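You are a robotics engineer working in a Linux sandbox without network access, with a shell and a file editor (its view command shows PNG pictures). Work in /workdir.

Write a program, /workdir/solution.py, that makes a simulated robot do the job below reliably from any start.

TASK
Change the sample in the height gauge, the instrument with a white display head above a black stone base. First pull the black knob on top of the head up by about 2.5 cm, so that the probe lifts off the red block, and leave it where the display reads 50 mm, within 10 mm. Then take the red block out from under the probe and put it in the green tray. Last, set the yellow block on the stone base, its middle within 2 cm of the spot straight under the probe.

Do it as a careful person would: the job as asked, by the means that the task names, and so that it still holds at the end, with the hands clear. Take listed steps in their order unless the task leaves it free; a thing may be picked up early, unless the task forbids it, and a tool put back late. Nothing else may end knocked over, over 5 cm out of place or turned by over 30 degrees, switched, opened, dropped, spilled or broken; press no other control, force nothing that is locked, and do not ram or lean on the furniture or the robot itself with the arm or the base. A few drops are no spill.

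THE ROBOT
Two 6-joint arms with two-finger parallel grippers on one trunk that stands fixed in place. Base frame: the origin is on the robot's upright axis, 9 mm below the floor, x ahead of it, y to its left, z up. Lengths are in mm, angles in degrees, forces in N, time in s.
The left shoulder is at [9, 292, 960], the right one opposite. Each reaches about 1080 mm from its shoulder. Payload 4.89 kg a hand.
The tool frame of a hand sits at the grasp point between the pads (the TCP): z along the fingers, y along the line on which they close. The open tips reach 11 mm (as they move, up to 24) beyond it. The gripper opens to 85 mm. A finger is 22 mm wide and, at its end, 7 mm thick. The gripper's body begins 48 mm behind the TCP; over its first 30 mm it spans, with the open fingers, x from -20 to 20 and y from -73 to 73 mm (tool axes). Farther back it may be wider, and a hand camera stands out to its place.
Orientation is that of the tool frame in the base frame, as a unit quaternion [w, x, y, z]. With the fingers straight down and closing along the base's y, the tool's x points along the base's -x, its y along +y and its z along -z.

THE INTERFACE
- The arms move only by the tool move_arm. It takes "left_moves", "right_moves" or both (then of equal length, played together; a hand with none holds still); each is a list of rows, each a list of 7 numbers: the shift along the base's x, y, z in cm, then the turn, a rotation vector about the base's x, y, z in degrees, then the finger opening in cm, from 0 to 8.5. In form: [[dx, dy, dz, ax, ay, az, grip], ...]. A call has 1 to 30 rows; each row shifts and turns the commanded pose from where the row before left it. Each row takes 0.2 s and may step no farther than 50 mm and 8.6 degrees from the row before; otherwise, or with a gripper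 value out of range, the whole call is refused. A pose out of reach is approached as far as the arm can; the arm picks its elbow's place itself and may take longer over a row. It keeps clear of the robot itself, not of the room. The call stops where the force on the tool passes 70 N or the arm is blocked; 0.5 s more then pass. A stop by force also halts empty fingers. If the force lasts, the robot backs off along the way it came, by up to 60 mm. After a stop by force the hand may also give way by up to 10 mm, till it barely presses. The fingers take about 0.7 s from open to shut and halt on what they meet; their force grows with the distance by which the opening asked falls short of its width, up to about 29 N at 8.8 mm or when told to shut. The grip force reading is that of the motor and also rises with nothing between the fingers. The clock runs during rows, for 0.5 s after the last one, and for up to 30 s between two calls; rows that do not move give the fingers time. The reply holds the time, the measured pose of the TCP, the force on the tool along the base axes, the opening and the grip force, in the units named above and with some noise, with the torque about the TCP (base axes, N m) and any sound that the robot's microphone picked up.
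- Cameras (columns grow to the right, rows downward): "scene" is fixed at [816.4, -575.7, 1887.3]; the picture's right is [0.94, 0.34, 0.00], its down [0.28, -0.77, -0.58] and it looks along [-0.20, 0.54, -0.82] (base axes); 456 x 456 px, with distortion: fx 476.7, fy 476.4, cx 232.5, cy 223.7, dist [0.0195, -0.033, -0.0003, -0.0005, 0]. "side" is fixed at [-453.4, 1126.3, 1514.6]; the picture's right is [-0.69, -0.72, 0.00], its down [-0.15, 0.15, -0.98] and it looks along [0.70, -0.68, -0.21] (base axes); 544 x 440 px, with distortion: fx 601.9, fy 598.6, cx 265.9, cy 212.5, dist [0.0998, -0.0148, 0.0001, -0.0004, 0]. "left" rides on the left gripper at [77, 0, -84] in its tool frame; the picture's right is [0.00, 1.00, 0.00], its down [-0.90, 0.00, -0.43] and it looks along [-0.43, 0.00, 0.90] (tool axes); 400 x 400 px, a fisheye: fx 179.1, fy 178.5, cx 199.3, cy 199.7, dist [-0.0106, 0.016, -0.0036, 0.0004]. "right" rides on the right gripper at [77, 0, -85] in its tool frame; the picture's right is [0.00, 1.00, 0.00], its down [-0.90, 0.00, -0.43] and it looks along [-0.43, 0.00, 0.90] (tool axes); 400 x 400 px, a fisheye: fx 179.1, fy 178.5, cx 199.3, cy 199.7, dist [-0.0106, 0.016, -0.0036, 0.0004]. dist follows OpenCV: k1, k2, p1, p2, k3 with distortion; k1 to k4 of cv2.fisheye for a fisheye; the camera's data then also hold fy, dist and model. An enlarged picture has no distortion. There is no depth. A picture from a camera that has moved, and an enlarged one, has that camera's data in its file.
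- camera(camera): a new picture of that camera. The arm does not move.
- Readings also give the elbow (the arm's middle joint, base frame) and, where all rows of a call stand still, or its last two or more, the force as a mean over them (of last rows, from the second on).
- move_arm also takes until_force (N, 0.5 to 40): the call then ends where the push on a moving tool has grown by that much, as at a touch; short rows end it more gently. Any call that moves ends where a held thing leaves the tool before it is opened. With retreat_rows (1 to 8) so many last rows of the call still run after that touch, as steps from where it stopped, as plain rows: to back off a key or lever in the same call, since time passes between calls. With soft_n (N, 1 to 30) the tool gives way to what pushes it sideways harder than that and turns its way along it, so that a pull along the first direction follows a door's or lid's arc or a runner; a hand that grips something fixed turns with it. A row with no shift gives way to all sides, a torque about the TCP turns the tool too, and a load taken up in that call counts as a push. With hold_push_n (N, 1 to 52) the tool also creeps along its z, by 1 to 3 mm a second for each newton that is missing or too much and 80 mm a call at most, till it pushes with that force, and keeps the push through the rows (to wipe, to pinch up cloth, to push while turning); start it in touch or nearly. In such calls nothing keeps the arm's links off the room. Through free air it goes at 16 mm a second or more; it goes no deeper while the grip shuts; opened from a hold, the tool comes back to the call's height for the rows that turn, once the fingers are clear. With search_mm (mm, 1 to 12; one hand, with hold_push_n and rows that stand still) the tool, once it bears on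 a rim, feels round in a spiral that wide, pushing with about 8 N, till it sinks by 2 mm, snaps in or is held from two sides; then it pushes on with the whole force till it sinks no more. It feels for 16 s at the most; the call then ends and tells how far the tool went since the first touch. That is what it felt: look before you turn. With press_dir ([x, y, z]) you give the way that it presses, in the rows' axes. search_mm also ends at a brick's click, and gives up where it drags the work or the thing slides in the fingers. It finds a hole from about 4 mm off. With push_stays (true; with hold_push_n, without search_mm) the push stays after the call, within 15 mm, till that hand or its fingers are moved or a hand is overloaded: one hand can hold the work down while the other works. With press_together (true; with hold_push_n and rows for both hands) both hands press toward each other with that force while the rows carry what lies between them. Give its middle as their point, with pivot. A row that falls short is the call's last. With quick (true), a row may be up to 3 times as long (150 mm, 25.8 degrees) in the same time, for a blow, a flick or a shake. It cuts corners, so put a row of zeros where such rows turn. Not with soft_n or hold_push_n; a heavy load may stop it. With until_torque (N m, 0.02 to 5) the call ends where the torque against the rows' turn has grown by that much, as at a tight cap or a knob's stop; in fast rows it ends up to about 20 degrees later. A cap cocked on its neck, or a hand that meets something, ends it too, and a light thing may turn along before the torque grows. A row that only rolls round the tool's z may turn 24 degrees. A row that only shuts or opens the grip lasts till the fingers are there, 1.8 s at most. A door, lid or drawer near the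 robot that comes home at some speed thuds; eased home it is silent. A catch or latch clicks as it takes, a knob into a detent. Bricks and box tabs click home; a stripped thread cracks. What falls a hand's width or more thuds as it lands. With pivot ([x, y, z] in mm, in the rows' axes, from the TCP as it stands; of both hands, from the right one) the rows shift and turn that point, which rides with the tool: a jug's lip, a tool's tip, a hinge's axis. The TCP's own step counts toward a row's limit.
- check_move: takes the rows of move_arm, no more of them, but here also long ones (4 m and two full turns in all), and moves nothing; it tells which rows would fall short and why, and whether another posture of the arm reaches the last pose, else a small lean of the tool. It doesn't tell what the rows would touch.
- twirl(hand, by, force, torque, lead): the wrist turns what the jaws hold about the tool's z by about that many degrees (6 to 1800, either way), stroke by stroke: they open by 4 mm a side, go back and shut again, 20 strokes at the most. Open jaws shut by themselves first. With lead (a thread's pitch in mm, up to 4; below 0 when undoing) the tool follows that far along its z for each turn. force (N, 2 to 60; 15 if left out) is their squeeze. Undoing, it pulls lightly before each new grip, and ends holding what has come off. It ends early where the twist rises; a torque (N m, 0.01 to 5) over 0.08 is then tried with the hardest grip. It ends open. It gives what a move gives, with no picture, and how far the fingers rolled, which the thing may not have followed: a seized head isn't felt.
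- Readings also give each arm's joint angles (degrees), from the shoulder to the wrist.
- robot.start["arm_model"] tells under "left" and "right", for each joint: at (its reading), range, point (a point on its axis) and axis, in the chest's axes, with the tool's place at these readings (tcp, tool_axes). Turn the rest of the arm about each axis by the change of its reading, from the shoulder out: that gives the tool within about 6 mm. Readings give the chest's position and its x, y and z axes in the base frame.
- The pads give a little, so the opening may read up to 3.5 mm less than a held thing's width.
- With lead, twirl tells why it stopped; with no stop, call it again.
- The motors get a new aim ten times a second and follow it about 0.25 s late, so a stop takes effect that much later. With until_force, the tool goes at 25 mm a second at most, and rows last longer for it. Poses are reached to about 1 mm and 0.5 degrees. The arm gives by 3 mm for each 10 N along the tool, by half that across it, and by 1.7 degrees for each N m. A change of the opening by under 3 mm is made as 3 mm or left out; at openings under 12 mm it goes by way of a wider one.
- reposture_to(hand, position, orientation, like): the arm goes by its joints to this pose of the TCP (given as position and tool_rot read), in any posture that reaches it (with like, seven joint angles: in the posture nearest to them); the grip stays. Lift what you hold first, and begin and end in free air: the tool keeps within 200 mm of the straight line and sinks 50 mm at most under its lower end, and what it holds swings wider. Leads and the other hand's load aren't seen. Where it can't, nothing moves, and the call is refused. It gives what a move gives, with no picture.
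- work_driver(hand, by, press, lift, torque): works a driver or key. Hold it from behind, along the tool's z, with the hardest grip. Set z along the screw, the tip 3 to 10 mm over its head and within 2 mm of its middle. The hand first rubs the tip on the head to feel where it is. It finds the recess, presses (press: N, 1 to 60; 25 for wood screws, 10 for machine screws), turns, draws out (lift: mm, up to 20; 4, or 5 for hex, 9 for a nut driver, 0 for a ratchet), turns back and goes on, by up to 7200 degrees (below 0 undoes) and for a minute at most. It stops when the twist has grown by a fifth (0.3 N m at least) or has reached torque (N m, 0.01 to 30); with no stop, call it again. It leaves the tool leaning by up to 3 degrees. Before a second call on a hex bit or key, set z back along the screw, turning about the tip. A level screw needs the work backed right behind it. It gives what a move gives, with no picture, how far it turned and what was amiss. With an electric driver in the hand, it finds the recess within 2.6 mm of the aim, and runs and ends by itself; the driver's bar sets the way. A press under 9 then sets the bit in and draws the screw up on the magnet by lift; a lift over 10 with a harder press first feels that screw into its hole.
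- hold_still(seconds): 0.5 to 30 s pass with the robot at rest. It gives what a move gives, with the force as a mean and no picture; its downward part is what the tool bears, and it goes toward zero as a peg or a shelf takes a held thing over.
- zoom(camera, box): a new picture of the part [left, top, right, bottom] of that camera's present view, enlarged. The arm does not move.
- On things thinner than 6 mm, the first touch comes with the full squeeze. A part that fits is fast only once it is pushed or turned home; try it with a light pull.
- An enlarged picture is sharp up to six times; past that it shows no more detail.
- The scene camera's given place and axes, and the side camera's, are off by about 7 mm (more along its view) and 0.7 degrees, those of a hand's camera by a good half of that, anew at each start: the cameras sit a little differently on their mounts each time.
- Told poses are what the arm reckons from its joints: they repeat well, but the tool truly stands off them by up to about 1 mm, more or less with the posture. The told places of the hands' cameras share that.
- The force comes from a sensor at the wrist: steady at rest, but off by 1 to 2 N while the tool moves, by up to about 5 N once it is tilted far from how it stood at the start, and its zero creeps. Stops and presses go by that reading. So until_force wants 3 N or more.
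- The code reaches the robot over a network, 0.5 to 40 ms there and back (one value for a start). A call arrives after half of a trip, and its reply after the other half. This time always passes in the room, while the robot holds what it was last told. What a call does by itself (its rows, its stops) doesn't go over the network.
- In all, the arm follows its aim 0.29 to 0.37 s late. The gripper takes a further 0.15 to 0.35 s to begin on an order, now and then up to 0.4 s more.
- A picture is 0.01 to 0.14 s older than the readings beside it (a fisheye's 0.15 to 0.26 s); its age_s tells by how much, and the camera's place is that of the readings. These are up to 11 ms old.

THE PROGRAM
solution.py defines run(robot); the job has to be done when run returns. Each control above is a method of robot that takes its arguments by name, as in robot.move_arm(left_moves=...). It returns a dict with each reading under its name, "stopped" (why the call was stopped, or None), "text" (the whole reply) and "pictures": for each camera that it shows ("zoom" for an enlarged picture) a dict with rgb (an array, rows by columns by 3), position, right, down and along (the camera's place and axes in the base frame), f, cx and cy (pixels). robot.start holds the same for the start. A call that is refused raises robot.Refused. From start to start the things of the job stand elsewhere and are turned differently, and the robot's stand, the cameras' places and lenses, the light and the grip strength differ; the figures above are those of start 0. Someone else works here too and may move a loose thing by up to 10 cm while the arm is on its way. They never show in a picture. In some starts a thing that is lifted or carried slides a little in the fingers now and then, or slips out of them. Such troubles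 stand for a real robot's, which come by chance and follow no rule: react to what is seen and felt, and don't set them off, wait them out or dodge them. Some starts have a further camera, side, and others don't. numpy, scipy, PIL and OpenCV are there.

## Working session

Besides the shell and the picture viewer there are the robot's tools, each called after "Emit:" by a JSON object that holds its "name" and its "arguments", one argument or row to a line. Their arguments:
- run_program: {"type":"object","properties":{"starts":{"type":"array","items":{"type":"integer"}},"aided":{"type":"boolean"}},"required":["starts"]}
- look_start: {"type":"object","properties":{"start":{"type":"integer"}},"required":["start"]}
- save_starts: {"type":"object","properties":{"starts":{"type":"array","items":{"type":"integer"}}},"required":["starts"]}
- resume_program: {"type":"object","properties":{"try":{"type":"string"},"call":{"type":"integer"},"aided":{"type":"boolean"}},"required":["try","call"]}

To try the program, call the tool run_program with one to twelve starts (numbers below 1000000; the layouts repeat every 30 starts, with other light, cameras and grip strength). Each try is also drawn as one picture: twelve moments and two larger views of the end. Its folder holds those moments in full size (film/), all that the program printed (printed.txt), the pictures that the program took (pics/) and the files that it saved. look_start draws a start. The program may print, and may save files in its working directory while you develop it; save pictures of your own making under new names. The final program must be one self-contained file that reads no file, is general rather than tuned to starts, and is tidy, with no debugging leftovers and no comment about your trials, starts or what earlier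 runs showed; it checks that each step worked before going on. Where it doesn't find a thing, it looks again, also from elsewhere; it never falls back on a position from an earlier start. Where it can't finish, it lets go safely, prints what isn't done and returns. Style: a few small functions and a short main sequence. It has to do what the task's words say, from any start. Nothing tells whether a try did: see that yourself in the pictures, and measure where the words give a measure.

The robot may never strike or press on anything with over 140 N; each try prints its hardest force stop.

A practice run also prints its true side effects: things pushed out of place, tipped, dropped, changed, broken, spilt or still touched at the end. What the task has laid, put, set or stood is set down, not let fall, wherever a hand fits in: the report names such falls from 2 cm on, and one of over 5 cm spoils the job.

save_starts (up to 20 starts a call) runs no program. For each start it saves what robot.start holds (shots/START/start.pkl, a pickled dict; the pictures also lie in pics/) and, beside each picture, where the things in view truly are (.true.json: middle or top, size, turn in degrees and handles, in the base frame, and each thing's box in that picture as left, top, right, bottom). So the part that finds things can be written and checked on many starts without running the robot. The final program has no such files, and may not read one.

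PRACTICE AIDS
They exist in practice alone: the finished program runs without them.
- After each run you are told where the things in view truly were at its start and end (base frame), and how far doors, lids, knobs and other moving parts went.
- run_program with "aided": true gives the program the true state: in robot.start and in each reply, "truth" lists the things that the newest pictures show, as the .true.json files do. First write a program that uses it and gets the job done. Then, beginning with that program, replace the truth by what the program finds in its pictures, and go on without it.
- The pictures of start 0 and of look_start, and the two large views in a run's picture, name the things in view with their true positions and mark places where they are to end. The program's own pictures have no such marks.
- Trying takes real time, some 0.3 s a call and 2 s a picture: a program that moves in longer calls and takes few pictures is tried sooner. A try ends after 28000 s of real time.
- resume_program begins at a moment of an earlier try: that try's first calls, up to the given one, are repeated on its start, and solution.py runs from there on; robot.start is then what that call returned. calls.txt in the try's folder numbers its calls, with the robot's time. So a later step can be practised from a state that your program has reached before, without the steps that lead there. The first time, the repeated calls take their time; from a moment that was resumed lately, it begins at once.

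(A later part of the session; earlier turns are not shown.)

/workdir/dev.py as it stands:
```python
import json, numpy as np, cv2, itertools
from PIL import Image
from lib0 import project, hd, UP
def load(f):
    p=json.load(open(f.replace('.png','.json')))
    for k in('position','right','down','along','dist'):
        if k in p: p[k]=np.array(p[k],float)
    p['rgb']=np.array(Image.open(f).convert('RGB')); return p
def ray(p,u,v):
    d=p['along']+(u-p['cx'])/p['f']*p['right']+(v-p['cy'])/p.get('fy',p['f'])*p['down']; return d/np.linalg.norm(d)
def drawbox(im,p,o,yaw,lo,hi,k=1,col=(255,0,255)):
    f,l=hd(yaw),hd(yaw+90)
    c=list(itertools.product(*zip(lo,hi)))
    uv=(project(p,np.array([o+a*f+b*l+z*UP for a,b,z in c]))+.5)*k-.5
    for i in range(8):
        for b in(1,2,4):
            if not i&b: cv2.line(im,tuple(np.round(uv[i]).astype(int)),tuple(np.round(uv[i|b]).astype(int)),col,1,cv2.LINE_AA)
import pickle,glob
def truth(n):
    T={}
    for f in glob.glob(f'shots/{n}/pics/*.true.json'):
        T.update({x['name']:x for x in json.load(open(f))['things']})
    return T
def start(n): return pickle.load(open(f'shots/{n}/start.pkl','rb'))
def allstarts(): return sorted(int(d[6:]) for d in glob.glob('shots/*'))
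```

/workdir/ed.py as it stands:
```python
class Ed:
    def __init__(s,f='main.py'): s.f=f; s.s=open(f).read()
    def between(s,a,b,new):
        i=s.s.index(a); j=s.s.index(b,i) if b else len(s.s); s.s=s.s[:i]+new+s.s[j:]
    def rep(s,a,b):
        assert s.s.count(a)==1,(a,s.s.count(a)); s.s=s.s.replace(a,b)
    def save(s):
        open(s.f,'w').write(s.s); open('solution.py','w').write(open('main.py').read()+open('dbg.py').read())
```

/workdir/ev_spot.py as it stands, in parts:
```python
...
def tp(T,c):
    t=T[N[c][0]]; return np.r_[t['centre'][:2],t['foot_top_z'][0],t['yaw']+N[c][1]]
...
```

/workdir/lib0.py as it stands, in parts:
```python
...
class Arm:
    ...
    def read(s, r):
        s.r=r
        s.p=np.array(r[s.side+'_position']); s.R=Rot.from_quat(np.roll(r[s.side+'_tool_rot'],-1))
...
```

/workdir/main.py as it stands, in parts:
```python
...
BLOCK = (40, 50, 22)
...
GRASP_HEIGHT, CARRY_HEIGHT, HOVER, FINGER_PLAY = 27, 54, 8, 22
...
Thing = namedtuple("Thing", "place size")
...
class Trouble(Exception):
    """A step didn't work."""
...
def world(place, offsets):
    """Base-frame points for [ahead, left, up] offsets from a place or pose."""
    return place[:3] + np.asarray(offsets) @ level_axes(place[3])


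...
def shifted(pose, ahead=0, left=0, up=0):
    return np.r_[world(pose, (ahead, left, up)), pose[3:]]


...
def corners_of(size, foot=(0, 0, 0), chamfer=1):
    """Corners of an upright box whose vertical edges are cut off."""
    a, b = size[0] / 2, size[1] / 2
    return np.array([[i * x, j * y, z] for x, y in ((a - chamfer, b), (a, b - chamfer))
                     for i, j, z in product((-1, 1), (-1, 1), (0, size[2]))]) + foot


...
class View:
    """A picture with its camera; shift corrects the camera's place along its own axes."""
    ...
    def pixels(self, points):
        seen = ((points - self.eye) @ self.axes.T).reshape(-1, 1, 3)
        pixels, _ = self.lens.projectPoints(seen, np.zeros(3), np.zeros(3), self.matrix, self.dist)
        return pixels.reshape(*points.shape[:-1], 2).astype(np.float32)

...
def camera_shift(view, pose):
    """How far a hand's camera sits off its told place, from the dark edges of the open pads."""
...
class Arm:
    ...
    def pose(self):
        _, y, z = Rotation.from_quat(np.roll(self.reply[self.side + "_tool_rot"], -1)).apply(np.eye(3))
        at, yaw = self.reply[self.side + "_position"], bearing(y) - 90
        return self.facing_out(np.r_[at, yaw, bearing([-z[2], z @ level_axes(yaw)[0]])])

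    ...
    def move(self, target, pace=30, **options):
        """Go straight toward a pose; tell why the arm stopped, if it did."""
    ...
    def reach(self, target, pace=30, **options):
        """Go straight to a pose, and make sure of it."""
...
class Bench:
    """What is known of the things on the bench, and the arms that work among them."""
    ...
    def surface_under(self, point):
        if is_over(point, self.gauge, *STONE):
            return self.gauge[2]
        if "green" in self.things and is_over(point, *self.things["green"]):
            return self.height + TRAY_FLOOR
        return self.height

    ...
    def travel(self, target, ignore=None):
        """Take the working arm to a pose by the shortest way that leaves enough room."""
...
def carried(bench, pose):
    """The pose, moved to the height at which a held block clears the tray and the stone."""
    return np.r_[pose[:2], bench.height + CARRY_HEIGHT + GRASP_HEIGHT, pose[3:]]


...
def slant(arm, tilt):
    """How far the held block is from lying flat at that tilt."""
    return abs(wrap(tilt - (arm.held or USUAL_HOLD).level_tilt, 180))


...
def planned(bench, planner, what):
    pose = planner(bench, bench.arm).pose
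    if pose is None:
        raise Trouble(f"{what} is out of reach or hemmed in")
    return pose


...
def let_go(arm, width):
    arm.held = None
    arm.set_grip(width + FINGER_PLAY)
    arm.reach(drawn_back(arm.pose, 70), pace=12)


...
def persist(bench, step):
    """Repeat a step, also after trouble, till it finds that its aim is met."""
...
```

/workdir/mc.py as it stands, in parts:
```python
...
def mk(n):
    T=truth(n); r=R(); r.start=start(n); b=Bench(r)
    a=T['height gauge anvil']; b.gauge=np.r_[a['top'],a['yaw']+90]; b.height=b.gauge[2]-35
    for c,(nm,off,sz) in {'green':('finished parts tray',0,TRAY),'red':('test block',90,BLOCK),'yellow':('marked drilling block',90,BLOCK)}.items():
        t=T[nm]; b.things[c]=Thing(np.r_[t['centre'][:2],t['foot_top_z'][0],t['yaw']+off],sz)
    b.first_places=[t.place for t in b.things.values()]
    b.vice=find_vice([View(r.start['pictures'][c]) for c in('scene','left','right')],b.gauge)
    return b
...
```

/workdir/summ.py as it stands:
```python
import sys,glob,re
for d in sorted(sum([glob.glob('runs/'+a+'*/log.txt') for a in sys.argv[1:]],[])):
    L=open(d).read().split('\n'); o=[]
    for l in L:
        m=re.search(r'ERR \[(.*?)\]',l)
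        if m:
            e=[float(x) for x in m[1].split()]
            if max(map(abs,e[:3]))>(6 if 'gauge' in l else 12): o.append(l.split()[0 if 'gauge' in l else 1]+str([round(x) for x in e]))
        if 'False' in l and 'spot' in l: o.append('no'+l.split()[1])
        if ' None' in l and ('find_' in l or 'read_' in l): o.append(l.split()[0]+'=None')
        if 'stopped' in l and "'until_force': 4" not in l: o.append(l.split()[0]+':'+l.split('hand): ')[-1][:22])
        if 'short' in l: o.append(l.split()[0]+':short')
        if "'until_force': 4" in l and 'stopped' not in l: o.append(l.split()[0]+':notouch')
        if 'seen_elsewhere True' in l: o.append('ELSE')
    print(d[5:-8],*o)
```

Emit:
{"name": "run_program", "arguments": {
  "starts": [15,17,18,20,4],
  "aided": true
}}

```text
start 15: the program ran to its end; ended at 194 s after 130 calls; force stops 0; side effects: none; picture: runs/015_start15/film.png
truly, at the start (base frame, mm): height gauge probe middle [870.0, 129.0, 1054.0], slid to 46.4 (shut 0.0, open 70.0); test block middle [870.0, 129.0, 887.0], turned -94.0 degrees; finished parts tray middle [1065.0, -282.0, 861.0], turned -152.0 degrees; marked drilling block middle [734.0, -71.0, 852.0], turned 172.0 degrees; height gauge anvil top [870.0, 129.0, 876.0], turned -94.0 degrees
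truly, at the end (base frame, mm): height gauge probe middle [870.0, 129.0, 1080.0], slid to 20.8 (shut 0.0, open 70.0); test block middle [1078.0, -297.0, 856.0], turned 172.0 degrees; finished parts tray middle [1065.0, -282.0, 861.0], turned -152.0 degrees; marked drilling block middle [870.0, 131.0, 887.0], turned 175.0 degrees; height gauge anvil top [870.0, 129.0, 876.0], turned -94.0 degrees
truly, parts that move: height gauge probe slides from 0 (shut) to 70 (open) mm: 46.4 at the start, 20.7 to 46.5 on the way, 20.8 at the end; height gauge zero button slides from 0 (shut) to 3 (open) mm: -0 at the start, -0 to -0 on the way, -0 at the end; bend tester lever turns from 0 (shut) to 70 (open) degrees: -0 at the start, -0 to -0 on the way, -0 at the end; bend tester zero button slides from 0 (shut) to 3 (open) mm: -0 at the start, -0 to -0 on the way, -0 at the end; bend tester ram slides from 0 (shut) to 50 (open) mm: -0 at the start, -0 to -0 on the way, -0 at the end; test bars drawer slides from 0 (shut) to 340 (open) mm: 0 at the start, 0 to 0 on the way, 0 at the end; bench vice jaw slides from 0 (shut) to 45 (open) mm: 0 at the start, 0 to 0 on the way, 0 at the end; nozzles drawer slides from 0 (shut) to 340 (open) mm: 0 at the start, 0 to 0 on the way, 0 at the end
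Trying again: the red block wasn't between the fingers
The sample is changed.

start 17: the program ran to its end; ended at 158 s after 116 calls; force stops 0; side effects: none; picture: runs/015_start17/film.png
truly, at the start (base frame, mm): height gauge probe middle [912.0, 213.0, 1070.0], slid to 46.4 (shut 0.0, open 70.0); test block middle [912.0, 213.0, 902.0], turned -89.0 degrees; finished parts tray middle [986.0, -101.0, 876.0], turned 167.0 degrees; marked drilling block middle [822.0, 2.0, 867.0], turned -151.0 degrees; height gauge anvil top [912.0, 213.0, 891.0], turned -89.0 degrees
truly, at the end (base frame, mm): height gauge probe middle [912.0, 213.0, 1096.0], slid to 20.3 (shut 0.0, open 70.0); test block middle [966.0, -103.0, 871.0], turned -105.0 degrees; finished parts tray middle [986.0, -101.0, 876.0], turned 167.0 degrees; marked drilling block middle [912.0, 212.0, 902.0], turned -89.0 degrees; height gauge anvil top [912.0, 213.0, 891.0], turned -89.0 degrees
truly, parts that move: height gauge probe slides from 0 (shut) to 70 (open) mm: 46.4 at the start, 20.2 to 46.5 on the way, 20.3 at the end; height gauge zero button slides from 0 (shut) to 3 (open) mm: -0 at the start, -0 to -0 on the way, -0 at the end; test bars drawer slides from 0 (shut) to 340 (open) mm: 0 at the start, 0 to 0 on the way, 0 at the end; bench vice jaw slides from 0 (shut) to 45 (open) mm: 0 at the start, 0 to 0 on the way, 0 at the end; nozzles drawer slides from 0 (shut) to 340 (open) mm: 0 at the start, 0 to 0 on the way, 0 at the end; bench vice handle turns from 0 (shut) to 360 (open) degrees: 0 at the start, 0 to 0 on the way, 0 at the end
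The sample is changed.

start 18: the program ran to its end; ended at 210 s after 149 calls; force stops 0; side effects: none; picture: runs/015_start18/film.png
truly, at the start (base frame, mm): height gauge probe middle [207.0, -906.0, 1058.0], slid to 46.4 (shut 0.0, open 70.0); test block middle [207.0, -906.0, 890.0], turned -175.0 degrees; finished parts tray middle [-16.0, -993.0, 864.0], turned 31.0 degrees; marked drilling block middle [94.0, -746.0, 855.0], turned -61.0 degrees; height gauge anvil top [207.0, -906.0, 879.0], turned -175.0 degrees
truly, at the end (base frame, mm): height gauge probe middle [207.0, -906.0, 1082.0], slid to 21.4 (shut 0.0, open 70.0); test block middle [-5.0, -1011.0, 859.0], turned -156.0 degrees; finished parts tray middle [-16.0, -993.0, 864.0], turned 31.0 degrees; marked drilling block middle [205.0, -905.0, 890.0], turned -10.0 degrees; height gauge anvil top [207.0, -906.0, 879.0], turned -175.0 degrees
truly, parts that move: height gauge probe slides from 0 (shut) to 70 (open) mm: 46.4 at the start, 21.3 to 46.4 on the way, 21.4 at the end; height gauge zero button slides from 0 (shut) to 3 (open) mm: -0 at the start, -0 to -0 on the way, -0 at the end; test bars drawer slides from 0 (shut) to 340 (open) mm: 0 at the start, 0 to 0 on the way, 0 at the end; bend tester lever turns from 0 (shut) to 70 (open) degrees: -0 at the start, -0 to -0 on the way, -0 at the end; bench vice jaw slides from 0 (shut) to 45 (open) mm: 0 at the start, 0 to 0 on the way, 0 at the end; nozzles drawer slides from 0 (shut) to 340 (open) mm: 0 at the start, 0 to 0 on the way, 0 at the end; bench vice handle turns from 0 (shut) to 360 (open) degrees: 0 at the start, 0 to 0 on the way, 0 at the end
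The sample is changed.

start 20: the program ran to its end; ended at 158 s after 120 calls; force stops 0; side effects: none; picture: runs/015_start20/film.png
truly, at the start (base frame, mm): height gauge probe middle [500.0, 764.0, 1073.0], slid to 46.4 (shut 0.0, open 70.0); test block middle [500.0, 764.0, 905.0], turned -44.0 degrees; finished parts tray middle [796.0, 671.0, 879.0], turned 172.0 degrees; marked drilling block middle [444.0, 588.0, 870.0], turned -167.0 degrees; height gauge anvil top [500.0, 764.0, 894.0], turned -44.0 degrees; bend tester lever middle [203.0, 1042.0, 1235.0], turned to -0.0 degrees (shut 0.0, open 70.0); bend tester zero button middle [136.0, 1062.0, 1104.0], slid to -0.0 (shut 0.0, open 3.0); bend tester ram middle [166.0, 1094.0, 1028.0], slid to -0.0 (shut 0.0, open 50.0)
truly, at the end (base frame, mm): height gauge probe middle [500.0, 764.0, 1098.0], slid to 21.8 (shut 0.0, open 70.0); test block middle [798.0, 693.0, 874.0], turned -10.0 degrees; finished parts tray middle [796.0, 671.0, 879.0], turned 172.0 degrees; marked drilling block middle [500.0, 763.0, 905.0], turned 137.0 degrees; height gauge anvil top [500.0, 764.0, 894.0], turned -44.0 degrees; bend tester lever middle [203.0, 1042.0, 1235.0], turned to -0.0 degrees (shut 0.0, open 70.0); bend tester ram middle [166.0, 1094.0, 1028.0], slid to -0.0 (shut 0.0, open 50.0)
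truly, parts that move: height gauge probe slides from 0 (shut) to 70 (open) mm: 46.4 at the start, 21.7 to 46.5 on the way, 21.8 at the end; bend tester lever turns from 0 (shut) to 70 (open) degrees: -0 at the start, -0 to -0 on the way, -0 at the end; bend tester zero button slides from 0 (shut) to 3 (open) mm: -0 at the start, -0 to -0 on the way, -0 at the end; bend tester ram slides from 0 (shut) to 50 (open) mm: -0 at the start, -0 to -0 on the way, -0 at the end; test bars drawer slides from 0 (shut) to 340 (open) mm: 0 at the start, 0 to 0 on the way, 0 at the end; height gauge zero button slides from 0 (shut) to 3 (open) mm: -0 at the start, -0 to -0 on the way, -0 at the end; bench vice jaw slides from 0 (shut) to 45 (open) mm: 0 at the start, 0 to 0 on the way, 0 at the end; nozzles drawer slides from 0 (shut) to 340 (open) mm: 0 at the start, 0 to 0 on the way, 0 at the end
The sample is changed.

start 4: the program ran to its end; ended at 195 s after 135 calls; force stops 0; side effects: none; picture: runs/015_start4/film.png
truly, at the start (base frame, mm): height gauge probe middle [733.0, 290.0, 1073.0], slid to 46.4 (shut 0.0, open 70.0); test block middle [733.0, 290.0, 906.0], turned -87.0 degrees; finished parts tray middle [1020.0, -18.0, 880.0], turned 127.0 degrees; marked drilling block middle [644.0, 5.0, 871.0], turned 59.0 degrees; height gauge anvil top [733.0, 290.0, 895.0], turned -87.0 degrees; height gauge zero button middle [705.0, 289.0, 1056.0], slid to -0.0 (shut 0.0, open 3.0)
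truly, at the end (base frame, mm): height gauge probe middle [733.0, 290.0, 1099.0], slid to 21.1 (shut 0.0, open 70.0); test block middle [1011.0, -25.0, 875.0], turned -142.0 degrees; finished parts tray middle [1020.0, -18.0, 880.0], turned 127.0 degrees; marked drilling block middle [733.0, 290.0, 906.0], turned 93.0 degrees; height gauge anvil top [733.0, 290.0, 895.0], turned -87.0 degrees; height gauge zero button middle [705.0, 289.0, 1056.0], slid to -0.0 (shut 0.0, open 3.0)
truly, parts that move: height gauge probe slides from 0 (shut) to 70 (open) mm: 46.4 at the start, 20.9 to 46.5 on the way, 21.1 at the end; height gauge zero button slides from 0 (shut) to 3 (open) mm: -0 at the start, -0 to -0 on the way, -0 at the end; bend tester lever turns from 0 (shut) to 70 (open) degrees: -0 at the start, -0 to -0 on the way, -0 at the end; test bars drawer slides from 0 (shut) to 340 (open) mm: 0 at the start, 0 to 0 on the way, 0 at the end; bend tester zero button slides from 0 (shut) to 3 (open) mm: -0 at the start, -0 to -0 on the way, -0 at the end; bend tester ram slides from 0 (shut) to 50 (open) mm: -0 at the start, -0 to -0 on the way, -0 at the end; bench vice jaw slides from 0 (shut) to 45 (open) mm: 0 at the start, 0 to 0 on the way, 0 at the end; bench vice handle turns from 0 (shut) to 360 (open) degrees: 0 at the start, 0 to 0 on the way, 0 at the end
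Trying again: the block slipped out of the fingers
The sample is changed.
```

```bash
cd /workdir && python3 summ.py 015
```

```text
015_start15 #65:the force on the tool  nogreen nogreen noyellow yellow[-18, -2, 0, -83] nogreen nogreen nogreen
015_start17 nogreen nogreen yellow[8, -14, 1, 33]
015_start18 find_bench=None find_bench=None find_bench=None noyellow yellow[-30, -26, -1, 4]
015_start20 noyellow yellow[16, -12, 1, -1] nogreen nogreen nogreen
015_start4 #74:the held thing left th nogreen noyellow yellow[8, -14, 0, 41] nogreen nogreen nogreen
```

```bash
cd /workdir && for r in 15 17; do echo == $r; sed -n '/^#6[0-2] /,/^#9[5-9] /p' runs/015_start$r/log.txt | grep -v "spot green\|camera" | cut -c1-150 | head -75; done
```

```text
== 15
  spot red True [869.3 129.5 876.3  -4.7] (40, 50, 22) ERR [-0.7  0.5  0.3 -0.7] 0.5s
  plan_grasp right -3.8 [859.2 130.3 903.3  -4.7  46. ] 0.1s
#62 t=76.2 right 7r  [789.2, 137.8, 1106.1] F [-1.1, 0.7, 0.9] o 71.9 elb 44.0  
#63 t=77.5 right 3r  [747.0, 133.8, 1025.7] F [-0.8, 0.9, 1.0] o 71.9 elb 63.2  
#64 t=79.0 right 4r  [815.7, 134.1, 944.7] F [-1.4, 1.0, 1.4] o 71.9 elb 53.3  
#65 t=82.3 right 3r {'until_force': 6} [855.7, 130.9, 908.5] F [-0.9, 0.7, 0.6] o 71.9 elb 45.3 stopped in row 3 (right hand): the force on the tool c
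   ~ test [884.0, 100.0, 887.0] -93.0 [876.0, 898.0]
#66 t=84.4 right 7r  [855.0, 130.7, 907.7] F [-1.0, 0.8, 0.9] o 71.9 elb 45.6  
#67 t=86.3 right 6r  [805.3, 134.6, 956.4] F [-0.7, 0.8, 0.3] o 71.9 elb 55.0  
PRINT Trying again: the red block wasn't between the fingers
  spot red True [881.3 102.1 876.3   1.8] (40, 50, 22) ERR [-2.7  2.1  0.3  4.8] 0.6s
  plan_grasp left -20.4 [876.5  93.2 903.3  61.8  46. ] 0.6s
  plan_tray left -1000 None 0.4s
  plan_grasp right -6.4 [881.6  92.  903.3  91.8  46. ] 0.1s
  plan_tray right -16.1 [1064.7 -295.1  872.3   -8.    33. ] 1.0s
  plan_grasp right -6.4 [881.6  92.  903.3  91.8  46. ] 0.1s
  plan_block_view right -5.5 [ 843.5   31.6 1106.3   61.8   44. ] 0.1s
#70 t=92.4 right 7r  [754.2, 82.9, 1031.6] F [-0.9, 0.9, 0.1] o 71.9 elb 79.5  
#71 t=94.5 right 7r  [843.2, 32.3, 1106.7] F [-0.5, 1.0, -0.4] o 71.9 elb 55.7  
  spot red True [885.8 100.4 876.3  -1.9] (40, 50, 22) ERR [1.8 0.4 0.3 1.1] 0.9s
  plan_grasp right -6.3 [885.4  90.3 903.3  88.1  46. ] 0.1s
#74 t=99.1 right 7r  [843.3, 32.3, 1106.8] F [-0.4, 1.3, -0.4] o 62.0 elb 55.8  
#75 t=101.0 right 6r  [884.3, 47.2, 944.3] F [0.1, 1.2, -1.0] o 62.0 elb 37.9  
#76 t=104.2 right 2r {'until_force': 6} [885.8, 90.0, 903.7] F [0.1, 1.1, -0.9] o 62.0 elb 32.8  
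  seen_elsewhere False 0.0s
#79 t=108.0 right 7r  [885.8, 90.0, 904.0] F [0.3, 0.9, -0.6] o 39.9 elb 32.8  
   ~ test [886.0, 101.0, 887.0] -92.0 [876.0, 898.0]
#80 t=109.1 right 2r  [884.8, 80.5, 913.2] F [0.3, 1.3, -1.1] o 39.9 elb 34.6  
   ~ test [885.0, 91.0, 896.0] -92.0 [885.0, 907.0]
#81 t=111.2 right 7r  [883.3, 29.5, 922.6] F [0.1, 1.2, -0.9] o 39.9 elb 41.5  
   ~ test [883.0, 40.0, 905.0] -92.0 [894.0, 916.0]
  plan_tray right -16.1 [1064.7 -295.1  872.3   -8.    33. ] 1.0s
  plan_tray right -16.1 [1064.7 -295.1  872.3   -8.    33. ] 1.0s
#82 t=118.0 right 20r  [1065.3, -294.1, 923.0] F [-0.6, 0.3, 0.9] o 39.9 elb 23.6  
   ~ test [1072.0, -296.0, 904.0] 171.0 [888.0, 920.0]
   ~ test [1072.0, -296.0, 903.0] 171.0 [887.0, 920.0]
  plan_tray right -14.6 [1067.4 -295.   872.3   -8.    33. ] 0.9s
#85 t=121.2 right 1r  [1067.2, -295.3, 921.8] F [-0.8, 0.5, 0.1] o 39.9 elb 21.2  
   ~ test [1074.0, -297.0, 903.0] 171.0 [886.0, 919.0]
#86 t=123.7 right 9r {'until_force': 6} [1067.5, -295.2, 886.2] F [-0.5, 0.3, 0.8] o 39.9 elb 24.1  
   ~ test [1074.0, -297.0, 867.0] 171.0 [851.0, 884.0]
#87 t=126.3 right 19r {'until_force': 4} [1067.6, -294.7, 880.0] F [-0.9, 0.4, 1.4] o 39.9 elb 25.1 stopped in row 11 (right hand): the force on the t
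   ~ test [1074.0, -297.0, 861.0] 171.0 [845.0, 877.0]
#88 t=129.1 right 7r  [1067.6, -294.7, 880.0] F [-0.9, 0.6, 0.9] o 62.0 elb 25.1  
   ~ test [1078.0, -297.0, 856.0] 172.0 [845.0, 867.0]
#89 t=131.0 right 6r  [1029.1, -289.7, 938.7] F [-0.9, 0.3, 0.4] o 62.0 elb 40.0  
#90 t=132.2 right 2r  [1029.3, -289.7, 998.5] F [-1.0, 0.3, 0.3] o 62.0 elb 34.6  
  spot red True [1078.7 -297.8  845.3   82.8] (40, 50, 22) ERR [ 0.7 -0.8  0.3  0.8] 0.6s
  spot yellow False 0.1s
== 17
  spot red True [910.1 211.3 891.9   1. ] (40, 50, 22) ERR [-1.9 -1.7  0.9  0. ] 0.5s
  plan_grasp left -2.8 [900.1 211.1 918.9   1.   46. ] 0.1s
#62 t=76.2 left 7r  [829.7, 212.5, 1121.7] F [-1.5, -0.5, -2.9] o 72.4 elb 83.2  
#63 t=77.9 left 5r  [856.6, 210.8, 960.2] F [-0.9, -0.4, -2.8] o 72.4 elb 89.3  
#64 t=80.9 left 2r {'until_force': 6} [899.9, 211.0, 919.0] F [-1.5, -0.6, -2.9] o 72.4 elb 81.7  
  seen_elsewhere False 0.0s
#67 t=84.4 left 7r  [899.9, 211.0, 919.2] F [-1.6, -0.3, -3.1] o 50.0 elb 81.7  
   ~ test [912.0, 212.0, 902.0] -89.0 [891.0, 913.0]
#68 t=85.5 left 2r  [889.6, 211.1, 929.7] F [-0.6, -0.6, -3.4] o 50.0 elb 83.6  
   ~ test [902.0, 212.0, 913.0] -89.0 [902.0, 924.0]
#69 t=87.6 left 7r  [839.9, 210.4, 937.5] F [-0.7, -0.9, -3.1] o 50.0 elb 92.9  
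   ~ test [852.0, 211.0, 920.0] -89.0 [908.0, 931.0]
  plan_tray left -18.7 [950.5 -94.4 887.9 -14.9  40. ] 0.6s
  plan_tray left -18.7 [950.5 -94.4 887.9 -14.9  40. ] 0.6s
#70 t=92.8 left 17r  [950.5, -94.4, 938.0] F [-1.1, -0.5, -2.7] o 50.0 elb 24.9  
   ~ test [960.0, -96.0, 919.0] -105.0 [906.0, 932.0]
  plan_tray left -20.0 [ 956.8 -100.9  887.9  -15.    40. ] 0.5s
#74 t=95.5 left 1r  [956.6, -101.0, 937.3] F [-0.8, -0.3, -2.7] o 50.0 elb 18.3  
   ~ test [966.0, -103.0, 918.0] -105.0 [905.0, 932.0]
#75 t=98.1 left 10r {'until_force': 6} [956.6, -100.9, 898.1] F [-0.6, -0.9, -2.4] o 50.0 elb 21.4  
   ~ test [966.0, -103.0, 879.0] -105.0 [866.0, 892.0]
#76 t=100.8 left 16r {'until_force': 4} [956.8, -101.2, 892.3] F [-0.6, -0.6, -1.2] o 50.0 elb 21.7 stopped in row 11 (left hand): the force on the to
   ~ test [967.0, -103.0, 873.0] -105.0 [860.0, 886.0]
#77 t=103.5 left 7r  [956.6, -101.2, 892.1] F [-0.2, -0.7, -2.1] o 72.0 elb 21.3  
   ~ test [966.0, -103.0, 871.0] -105.0 [860.0, 882.0]
#78 t=105.3 left 6r  [913.6, -88.8, 945.7] F [-0.2, -0.8, -2.7] o 72.0 elb 41.0  
#79 t=106.4 left 2r  [913.6, -88.8, 1005.8] F [-0.3, -1.0, -2.7] o 72.0 elb 36.3  
  spot red True [ 966.8 -104.1  860.9  -15.4] (40, 50, 22) ERR [ 0.8 -1.1  0.9 -0.4] 0.6s
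  spot yellow True [830.1 -12.1 856.9 -28.3] (22, 40, 50) ERR [  8.1 -14.1   0.9  32.7] 0.6s
  plan_grasp left -2.8 [821.3  -7.3 883.9 -28.3  46. ] 0.1s
  plan_stone left -6.0 [899.2 211.5 918.9   1.   52. ] 0.0s
  plan_grasp right -3.7 [821.3  -7.3 883.9 -28.3  46. ] 0.1s
  plan_stone right -7.0 [899.7 208.7 918.9  16.   52. ] 0.0s
  plan_grasp left -2.8 [821.3  -7.3 883.9 -28.3  46. ] 0.1s
  plan_block_view left 1.0 [847.7 -21.6 986.9 -28.3  44. ] 0.1s
#84 t=111.2 left 3r  [847.0, -22.1, 987.2] F [0.1, -1.1, -2.0] o 72.0 elb 71.7  
  spot yellow True [821.7   1.4 856.9 -59.8] (40, 50, 22) ERR [-0.3 -0.6  0.9  1.2] 0.6s
  spot yellow True [821.7   1.4 856.9 120. ] (40, 50, 22) ERR [-0.3 -0.6  0.9  1. ] 0.6s
  plan_grasp left -3.2 [816.7  10.1 883.9 -60.   46. ] 0.1s
  plan_stone left -6.0 [899.2 211.5 918.9   1.   52. ] 0.0s
  plan_grasp right -2.8 [813.   -3.6 883.9  30.   46. ] 0.1s
  plan_stone right -7.0 [899.7 208.7 918.9  16.   52. ] 0.0s
  plan_grasp left -3.2 [816.7  10.1 883.9 -60.   46. ] 0.1s
  plan_block_view left 1.0 [831.7 -15.9 986.9 -60.   44. ] 0.1s
#89 t=116.9 left 7r  [831.9, -15.6, 986.2] F [0.4, -0.7, -1.0] o 72.0 elb 70.9  
  spot yellow True [821.4   1.9 856.9 119.2] (40, 50, 22) ERR [-0.6 -0.1  0.9  0.2] 0.6s
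  plan_grasp left -3.3 [816.5  10.7 883.9 -60.8  46. ] 0.1s
#92 t=120.8 left 7r  [831.7, -15.2, 986.4] F [0.6, -0.6, -1.2] o 72.0 elb 70.9  
#93 t=122.0 left 3r  [795.4, 48.4, 925.8] F [0.4, -0.7, -0.7] o 72.0 elb 86.8  
#94 t=125.1 left 3r {'until_force': 6} [816.5, 10.9, 883.7] F [0.1, -0.2, -0.1] o 72.0 elb 80.2  
```

```bash
cd /workdir && python3 - <<'E'
from ed import Ed
e=Ed()
e.rep('''def plan_gauge_view''','''def overhang(arm, pose):
    """How much lower the held block's edge hangs in that pose than when it lies flat."""
    return 30 * np.sin(np.radians(slant(arm, pose[4])))


def plan_gauge_view''')
e.between('def set_down','def let_go','''def carry_over(bench, pose):
    bench.travel(shifted(carried(bench, pose), up=overhang(bench.arm, pose)))


def set_down(bench):
    """Lower the held block till it bears on what is under it, and let go."""
    arm, above = bench.arm, bench.arm.pose
    resting = np.r_[above[:2], bench.surface_under(above) + GRASP_HEIGHT, above[3:]]
    hovering = shifted(resting, up=overhang(arm, above) + HOVER)
    if not arm.move(hovering, pace=4, until_force=6):
        arm.move(shifted(resting, up=-5), pace=1, until_force=4)
    if arm.pose[2] > hovering[2] + 4:
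        arm.hindered_at.append(resting)
        arm.reach(above, pace=10)
        raise Trouble("something was in the way of the block")
    let_go(arm, arm.held.width)


''')
e.rep('bench.travel(carried(bench, planned(bench, plan_free_spot, "a free spot on the bench")))','carry_over(bench, planned(bench, plan_free_spot, "a free spot on the bench"))')
e.s=e.s.replace('bench.travel(carried(bench, planned(bench, plan_tray, "the tray")))','carry_over(bench, planned(bench, plan_tray, "the tray"))')
e.rep('bench.travel(carried(bench, shifted(pose, ahead=-60)))','carry_over(bench, shifted(pose, ahead=-60))')
e.rep('bench.arm.reach(shifted(pose, up=HOVER), until_force=8)','bench.arm.reach(shifted(pose, up=HOVER + overhang(bench.arm, pose) / 2), until_force=8)')
e.save()
E
cat > mkres.py <<'E'
# python3 mkres.py RUN SIDE [extra code]: solution.py that resumes the job in the middle of that run
import sys,pickle
from main import *
from mc import mk
run_,side=sys.argv[1:3]; n=int(run_.split('start')[1]); b=mk(n)
P=pickle.load(open(f'runs/{run_}/views.pkl','rb')); sh={}
for a in b.arms:
    pics=[p['pic'] for p in P if p['cam']==a.side][:3]
    sh[a.side]=camera_shift(View({**pics[0],'rgb':np.max([p['rgb'] for p in pics],0)}),a.home).round(1).tolist()
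S={k:v for k,v in b.robot.start.items() if k not in('pictures','text','truth')}
open('solution.py','w').write(open('main.py').read()+open('dbg.py').read()+f'''
def _resume(robot):
    now=robot.start; robot.start={S!r}
    bench=Bench(robot)
    for a in bench.arms:
        a.reply=now; a.camera_shift=np.array({sh!r}[a.side]); a.grip=min(85,a.opening)
        if a.side=={side!r}: bench.arm=a
    bench.gauge=np.array({b.gauge.tolist()}); bench.height=bench.gauge[2]-35
    bench.vice={'None' if b.vice is None else 'np.array(%s)'%b.vice.tolist()}
    bench.things={{c:Thing(np.array(p),s) for c,(p,s) in { {c:(t.place.tolist(),t.size) for c,t in b.things.items()}!r}.items()}}
    bench.first_places=[t.place for t in bench.things.values()]
    {sys.argv[3] if len(sys.argv)>3 else 'persist(bench,red_into_tray)'}
_run=_resume
''')
E
grep -n -A6 "~ test \[917" runs/012_start15/log.txt | head -12 | cut -c1-120;  grep -n -A6 "~ test \[958" runs/012_start17/log.txt | head -12 | cut -c1-120; python3 mkres.py 012_start15 right
```

```text
86:   ~ test [917.0, 160.0, 887.0] -97.0 [876.0, 898.0]
87-#67 camera right
88-  seen_elsewhere False 0.1s
89-#68 t=85.6 right 7r  [870.0, 129.5, 900.5] F [-3.8, -1.0, 8.3] o 0.0 elb 39.1  
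90-   ~ test [918.0, 160.0, 887.0] -96.0 [876.0, 898.0]
91-#69 t=89.0 right 7r  [869.9, 129.4, 900.0] F [-0.7, 0.8, 0.7] o 72.3 elb 39.3  
92-#70 t=90.9 right 6r  [824.0, 133.8, 947.2] F [-0.7, 0.6, 0.7] o 72.3 elb 49.2  
87:   ~ test [958.0, 252.0, 902.0] -89.0 [891.0, 913.0]
88-#66 camera left
89-  seen_elsewhere False 0.1s
90-#67 t=82.8 left 7r  [912.7, 213.3, 916.0] F [-4.1, 4.3, 9.0] o 0.0 elb 77.3  
91-#68 t=86.5 left 7r  [912.5, 213.2, 915.8] F [-1.1, -1.1, -3.0] o 72.8 elb 77.4  
92-#69 t=88.4 left 6r  [865.8, 209.7, 960.8] F [-0.7, -0.9, -2.8] o 72.4 elb 85.4  
93-PRINT Trying again: the left hand didn't get there: None
```

Emit:
{"name": "resume_program", "arguments": {
  "try": "012_start15",
  "call": 69,
  "aided": true
}}

```text
start 15: the program ran to its end; ended at 214 s after 57 calls; force stops 0; side effects: none; picture: runs/016_start15/film.png
truly, at the start (base frame, mm): height gauge probe middle [870.0, 129.0, 1054.0], slid to 46.4 (shut 0.0, open 70.0); test block middle [870.0, 129.0, 887.0], turned -94.0 degrees; finished parts tray middle [1065.0, -282.0, 861.0], turned -152.0 degrees; marked drilling block middle [734.0, -71.0, 852.0], turned 172.0 degrees; height gauge anvil top [870.0, 129.0, 876.0], turned -94.0 degrees
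truly, at the end (base frame, mm): height gauge probe middle [872.0, 128.0, 1079.0], slid to 21.7 (shut 0.0, open 70.0); test block middle [1080.0, -305.0, 856.0], turned -135.0 degrees; finished parts tray middle [1065.0, -282.0, 861.0], turned -152.0 degrees; marked drilling block middle [734.0, -71.0, 852.0], turned 172.0 degrees; height gauge anvil top [872.0, 128.0, 876.0], turned -95.0 degrees; bench vice jaw middle [762.0, -480.0, 922.0], slid to 0.0 (shut 0.0, open 45.0); height gauge middle [892.0, 126.0, 978.0], turned -95.0 degrees; nozzles drawer middle [827.0, -505.0, 703.0], slid to 0.0 (shut 0.0, open 340.0); height gauge zero button middle [844.0, 130.0, 1037.0], slid to -0.0 (shut 0.0, open 3.0)
truly, parts that move: height gauge probe slides from 0 (shut) to 70 (open) mm: 46.4 at the start, 21.5 to 46.8 on the way, 21.7 at the end; height gauge zero button slides from 0 (shut) to 3 (open) mm: -0 at the start, -0 to -0 on the way, -0 at the end; bend tester lever turns from 0 (shut) to 70 (open) degrees: -0 at the start, -0 to -0 on the way, -0 at the end; bend tester ram slides from 0 (shut) to 50 (open) mm: -0 at the start, -0 to -0 on the way, -0 at the end; test bars drawer slides from 0 (shut) to 340 (open) mm: 0 at the start, 0 to 0 on the way, 0 at the end; bench vice jaw slides from 0 (shut) to 45 (open) mm: 0 at the start, 0 to 0 on the way, 0 at the end; nozzles drawer slides from 0 (shut) to 340 (open) mm: 0 at the start, 0 to 0 on the way, 0 at the end
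Trying again: the left hand didn't get there: None
```

```bash
cd /workdir && grep -v "spot green\|camera" runs/016_start15/log.txt | cut -c1-150 | head -90
```

```text
  spot red False 0.1s
  spot red True [906.3 151.8 876.   90.9] (40, 50, 22) ERR [-11.7  -8.2   0.  -83.1] 0.6s
  plan_grasp left -35.1 [893.9 166.2 903.  -49.1  52. ] 1.6s
  plan_tray left -1000 None 0.4s
  plan_grasp right -38.6 [896.2 141.7 903.   10.9  58. ] 1.0s
  plan_tray right -14.6 [1065.  -295.1  872.    -8.    33. ] 1.0s
  plan_grasp right -38.6 [896.2 141.7 903.   10.9  58. ] 1.1s
  plan_block_view right -5.5 [ 845.9   99.4 1106.    40.9   44. ] 1.1s
#4 t=97.4 right 4r  [801.1, 129.4, 976.0] F [-0.6, 1.0, 0.5] o 72.3 elb 54.0  
#5 t=100.1 right 10r  [845.7, 99.6, 1105.7] F [-0.5, 1.2, -0.1] o 72.3 elb 51.7  
  spot red True [921.9 152.4 876.  -38. ] (40, 50, 22) ERR [  3.9  -7.6   0.  -32. ] 1.3s
  spot red True [922.2 151.7 876.  -45.3] (40, 50, 22) ERR [  4.2  -8.3   0.  -39.3] 1.3s
  plan_grasp left -25.4 [908.2 165.8 903.  -45.3  58. ] 0.8s
  plan_tray left -1000 None 0.4s
  plan_grasp right -74.1 [897.2 145.1 903.   14.7  58. ] 1.1s
  plan_tray right -14.6 [1065.  -295.1  872.    -8.    33. ] 1.0s
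#10 t=112.5 right 18r  [347.1, -174.0, 1358.0] F [-0.3, 0.5, 0.4] o 72.3 elb 65.4  
  plan_grasp left -25.4 [908.2 165.8 903.  -45.3  58. ] 0.7s
  plan_block_view left -5.3 [ 865.9  208.6 1106.   -45.3   44. ] 0.8s
#11 t=117.2 left 16r  [865.8, 208.6, 1105.7] F [2.6, 1.0, -2.3] o 85.1 elb 74.0  
  spot red True [921.  156.  876.   -4.1] (40, 50, 22) ERR [ 3.  -4.   0.   1.9] 0.5s
  plan_grasp left -44.9 [906.2 170.2 903.  -44.1  63. ] 1.9s
#14 t=122.8 left 7r  [865.8, 208.4, 1106.0] F [2.5, 0.9, -1.7] o 82.5 elb 74.1  
#15 t=124.3 left 3r  [796.6, 207.7, 1043.2] F [3.1, 1.0, -2.2] o 82.5 elb 97.9  
#16 t=125.8 left 4r  [867.8, 206.8, 929.9] F [3.4, 0.9, -3.0] o 82.5 elb 89.6  
#17 t=128.9 left 2r {'until_force': 6} [906.6, 170.4, 903.6] F [2.8, 0.9, -3.1] o 82.5 elb 79.9  
  seen_elsewhere False 0.1s
#20 t=133.0 left 7r  [903.5, 175.1, 907.6] F [-8.7, 12.3, 4.9] o 36.0 elb 80.7  
   ~ test [926.0, 151.0, 887.0] -101.0 [876.0, 898.0]
#21 t=137.1 left 7r  [903.1, 175.1, 907.7] F [3.2, 0.9, -3.1] o 82.5 elb 80.7  
   ~ test [924.0, 134.0, 887.0] -114.0 [876.0, 898.0]
#22 t=139.0 left 6r  [861.2, 213.9, 934.4] F [3.2, 1.0, -3.5] o 82.5 elb 91.4  
PRINT Trying again: the left hand didn't get there: None
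  spot red False 0.0s
  spot red True [913.7 130.7 876.  -29.8] (40, 50, 22) ERR [-10.3  -3.3   0.   -5.8] 0.6s
  plan_grasp left -34.2 [893.8 130.6 903.    0.2  58. ] 1.5s
  plan_tray left -1000 None 0.4s
  plan_grasp right -34.0 [893.8 130.6 903.    0.2  58. ] 1.0s
  plan_tray right -14.6 [1065.  -295.1  872.    -8.    33. ] 1.0s
#26 t=149.0 left 18r  [353.6, 160.4, 1285.7] F [0.4, 0.4, -0.3] o 82.5 elb 80.1  
  plan_grasp right -34.0 [893.8 130.6 903.    0.2  58. ] 1.0s
  plan_block_view right -6.4 [ 844.6   90.4 1106.    30.2   44. ] 1.0s
#27 t=154.5 right 18r  [844.3, 90.9, 1106.1] F [-0.8, 0.6, 0.5] o 72.3 elb 53.6  
  spot red True [929.6 132.3 876.   31.4] (40, 50, 22) ERR [ 5.6 -1.7  0.  55.4] 0.5s
  spot red True [929.7 132.3 876.   32.8] (40, 50, 22) ERR [ 5.7 -1.7  0.  56.8] 0.5s
  plan_grasp left -81.3 [903.5 139.  903.    2.8  58. ] 1.8s
  plan_tray left -1000 None 0.4s
  plan_grasp right -64.1 [925.  105.6 903.   62.8  58. ] 1.1s
  plan_tray right -14.6 [1065.  -295.1  872.    -8.    33. ] 0.8s
  plan_grasp right -64.1 [925.  105.6 903.   62.8  58. ] 1.2s
  plan_block_view right -6.0 [ 893.2   61.1 1106.    62.8   44. ] 1.3s
#32 t=165.3 right 7r  [822.9, 61.7, 1106.0] F [-0.1, 1.2, -0.2] o 72.3 elb 56.9  
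#33 t=166.7 right 3r  [893.0, 60.3, 1106.4] F [-0.3, 0.7, -0.1] o 72.3 elb 36.0  
  spot red True [929.6 135.5 876.  -41. ] (40, 50, 22) ERR [  5.6   1.5   0.  -17. ] 0.5s
  plan_grasp right -76.4 [902.6 132.6 903.  -11.   58. ] 1.2s
#36 t=172.0 right 7r  [893.0, 60.2, 1106.1] F [-0.4, 0.8, -0.2] o 85.1 elb 36.2  
#37 t=173.6 right 3r  [823.4, 60.6, 1106.1] F [-0.3, 0.7, -0.1] o 85.1 elb 57.3  
#38 t=177.7 right 16r  [783.2, 142.6, 935.4] F [-0.5, 1.2, 0.8] o 85.1 elb 57.6  
#39 t=178.8 right 2r  [852.3, 141.9, 933.8] F [-1.0, 0.6, 1.1] o 85.1 elb 41.2  
#40 t=181.9 right 2r {'until_force': 6} [903.2, 132.1, 903.1] F [-1.0, 1.1, 0.7] o 85.1 elb 26.1  
  seen_elsewhere False 0.1s
#43 t=185.8 right 7r  [902.9, 132.2, 903.5] F [-1.0, 1.2, 0.8] o 52.5 elb 26.2  
   ~ test [921.0, 127.0, 887.0] -109.0 [876.0, 898.0]
#44 t=186.9 right 2r  [890.3, 135.0, 911.4] F [-0.6, 0.7, 0.2] o 52.5 elb 30.6  
   ~ test [908.0, 130.0, 894.0] -109.0 [883.0, 906.0]
#45 t=189.0 right 7r  [844.0, 144.5, 921.6] F [-1.0, 0.9, 0.4] o 52.5 elb 43.1  
   ~ test [862.0, 139.0, 905.0] -109.0 [893.0, 916.0]
  plan_tray right -17.3 [1063.8 -289.3  872.   -38.    52. ] 0.8s
  plan_tray right -17.3 [1063.8 -289.3  872.   -38.    52. ] 0.9s
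#46 t=192.4 right 4r  [793.6, 87.8, 922.6] F [-0.6, 0.9, 0.6] o 52.5 elb 57.5  
   ~ test [809.0, 79.0, 905.0] -123.0 [893.0, 917.0]
#47 t=198.1 right 24r  [1064.3, -289.2, 925.4] F [-0.8, 1.2, 0.4] o 52.5 elb 19.2  
   ~ test [1077.0, -301.0, 906.0] -136.0 [893.0, 920.0]
   ~ test [1077.0, -301.0, 907.0] -136.0 [893.0, 920.0]
  plan_tray right -17.3 [1068.  -293.1  872.   -38.3   52. ] 0.8s
#50 t=201.2 right 1r  [1068.3, -293.1, 925.1] F [-0.6, 1.0, 0.4] o 52.5 elb 13.9  
   ~ test [1080.0, -305.0, 906.0] -137.0 [893.0, 920.0]
#51 t=204.2 right 11r {'until_force': 6} [1068.4, -293.1, 882.9] F [-0.8, 0.8, 0.5] o 52.5 elb 15.5  
   ~ test [1080.0, -305.0, 864.0] -137.0 [850.0, 878.0]
#52 t=207.0 right 16r {'until_force': 4} [1068.2, -293.0, 875.5] F [-0.2, 0.4, 2.3] o 52.5 elb 16.5 stopped in row 11 (right hand): the force on the t
   ~ test [1081.0, -305.0, 857.0] -136.0 [845.0, 869.0]
#53 t=209.5 right 7r  [1068.2, -293.0, 875.5] F [-0.4, 0.8, 0.5] o 75.2 elb 16.5  
   ~ test [1080.0, -305.0, 856.0] -135.0 [845.0, 867.0]
#54 t=211.5 right 6r  [1024.6, -259.1, 919.1] F [-0.7, 1.2, 0.6] o 75.2 elb 36.1  
#55 t=212.6 right 2r  [1025.0, -258.9, 978.4] F [-1.3, 1.4, 0.4] o 75.2 elb 33.2  
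  spot red True [1081.5 -305.4  845.   -46.7] (40, 50, 22) ERR [ 1.5 -0.4  0.  -1.7] 0.5s
```

```bash
cd /workdir && cat ev_spot.py && cat > crop.py <<'E'
# python3 crop.py RUN colour [n...]: crops round the true block, with the true corners
import pickle,sys
from main import *
from ev_spot import tp
P=pickle.load(open(f'runs/{sys.argv[1]}/views.pkl','rb')); c=sys.argv[2]; ns=list(map(int,sys.argv[3:])); ims=[]
for p in P:
    if (ns and p['n'] not in ns) or p['kind']=='zoom' and not ns: continue
    v=View(p['pic'],p['shift']); q=v.pixels(world(tp(p['T'],c),corners_of(BLOCK,chamfer=4))); m=q.mean(0); h=max(np.ptp(q,axis=0).max()*1.3,20)
    s=380/(2*h); M=np.array([[s,0,-(m[0]-h)*s],[0,s,-(m[1]-h)*s]])
    im=cv2.warpAffine(np.ascontiguousarray(p['pic']['rgb'][...,::-1]),M,(380,380),flags=cv2.INTER_CUBIC)
    for x in q: cv2.circle(im,tuple(((x-m+h)*s).astype(int).tolist()),1,(0,255,0),-1)
    cv2.putText(im,f"{p['n']} {p['cam']}",(5,18),0,.6,(255,255,255),2); ims.append(im)
while len(ims)%4: ims.append(ims[0]*0)
cv2.imwrite('/tmp/o.png',np.vstack([np.hstack(ims[i:i+4]) for i in range(0,len(ims),4)]))
E
python3 crop.py 016_start15 red 2 3 7 13 19 24 29 35
```

```text
import pickle,sys,glob
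from multiprocessing import Pool
from main import *
cv2.setNumThreads(1)
np.set_printoptions(precision=0,suppress=True,linewidth=250)
N={'red':('test block',90),'yellow':('marked drilling block',90),'green':('finished parts tray',0)}
def tp(T,c):
    t=T[N[c][0]]; return np.r_[t['centre'][:2],t['foot_top_z'][0],t['yaw']+N[c][1]]
def one(d):
    P=pickle.load(open(d,'rb')); out=[]; last=None
    for p in P:
        if p['kind']=='zoom' or p['gauge'] is None or p['held']: continue
        if last is not None and np.allclose(last,p['pic']['position'],atol=2): continue
        last=p['pic']['position']
        b=Bench.__new__(Bench); a=p['T']['height gauge anvil']; b.gauge=np.r_[a['top'],a['yaw']+90]; b.height=b.gauge[2]-35
        v=View(p['pic'],p['shift'])
        for c in N:
            b.things={'green':Thing(tp(p['T'],'green'),TRAY)}
            if b.spot(c,v):
                t=tp(p['T'],c); q=b.things[c]; ray=t[:3]-v.eye
                out.append((d[5:-10],p['n'],p['cam'],c,round(distance(q.place,t)),round(abs(wrap(q.place[3]-t[3],180))),q.size[2],round(np.linalg.norm(ray)),round(np.degrees(np.arcsin(-unit(ray)[2])))))
    return out
if __name__=='__main__':
    R=sum(Pool(2).map(one,sorted(sum([glob.glob('runs/'+a+'*/views.pkl') for a in sys.argv[1:]],[]))),[])
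    pickle.dump(R,open('/tmp/spots.pkl','wb')); print(len(R))
    for r in R:
        if r[4]>(45 if r[2]=='scene' else 20) or (r[3]!='green' and r[6]!=22): print(*r)
```

View /tmp/o.png

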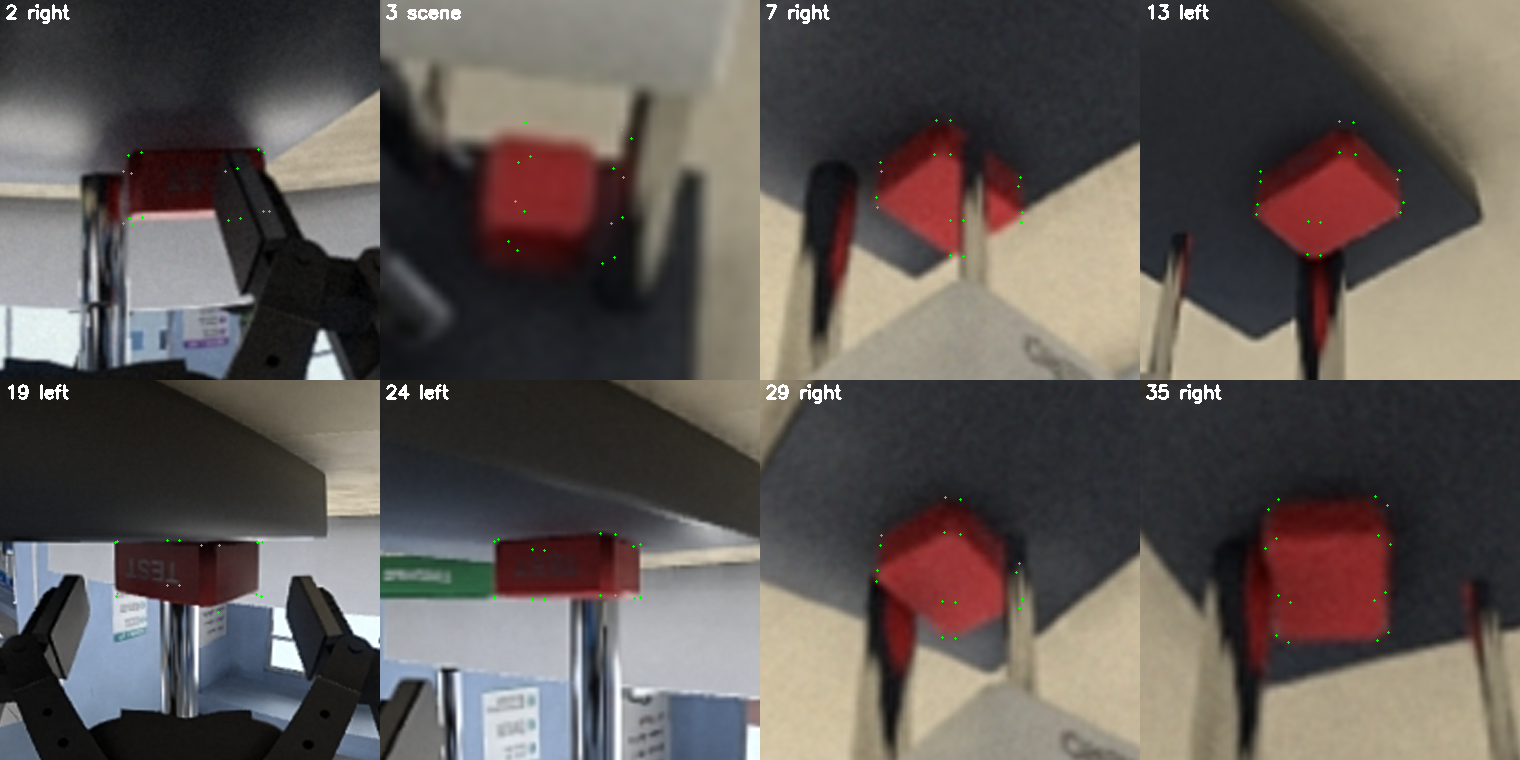

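```bash
cd /workdir && python3 mkres.py 012_start15 right "
    arm=bench.arm; arm.reach(drawn_back(arm.pose,90)); arm.set_grip(0)
    t=np.radians(55); G=bench.gauge
    for push in (2.5,5):
        bench.scene(); c=_T['test block']['centre']; 
        pose=shifted(np.r_[c[:2],G[2]+22,G[3],55],-4-(24*np.sin(t)-11*np.cos(t)),10,24*np.cos(t)+11*np.sin(t))
        _print(bench.room(arm,[shifted(pose,-70,0,8),shifted(pose,up=8),pose],0,'red'))
        arm.reach(shifted(pose,-70,0,8)); arm.move(shifted(pose,up=8),until_force=6)
        arm.move(shifted(pose,up=-6),pace=1,until_force=3)
        arm.move(shifted(arm.pose,up=-push/5),pace=1)
        for k in range(3): arm.move(shifted(arm.pose,ahead=-8),pace=2)
        arm.move(shifted(arm.pose,-20,0,12))
"
```

```text
(no output)
```

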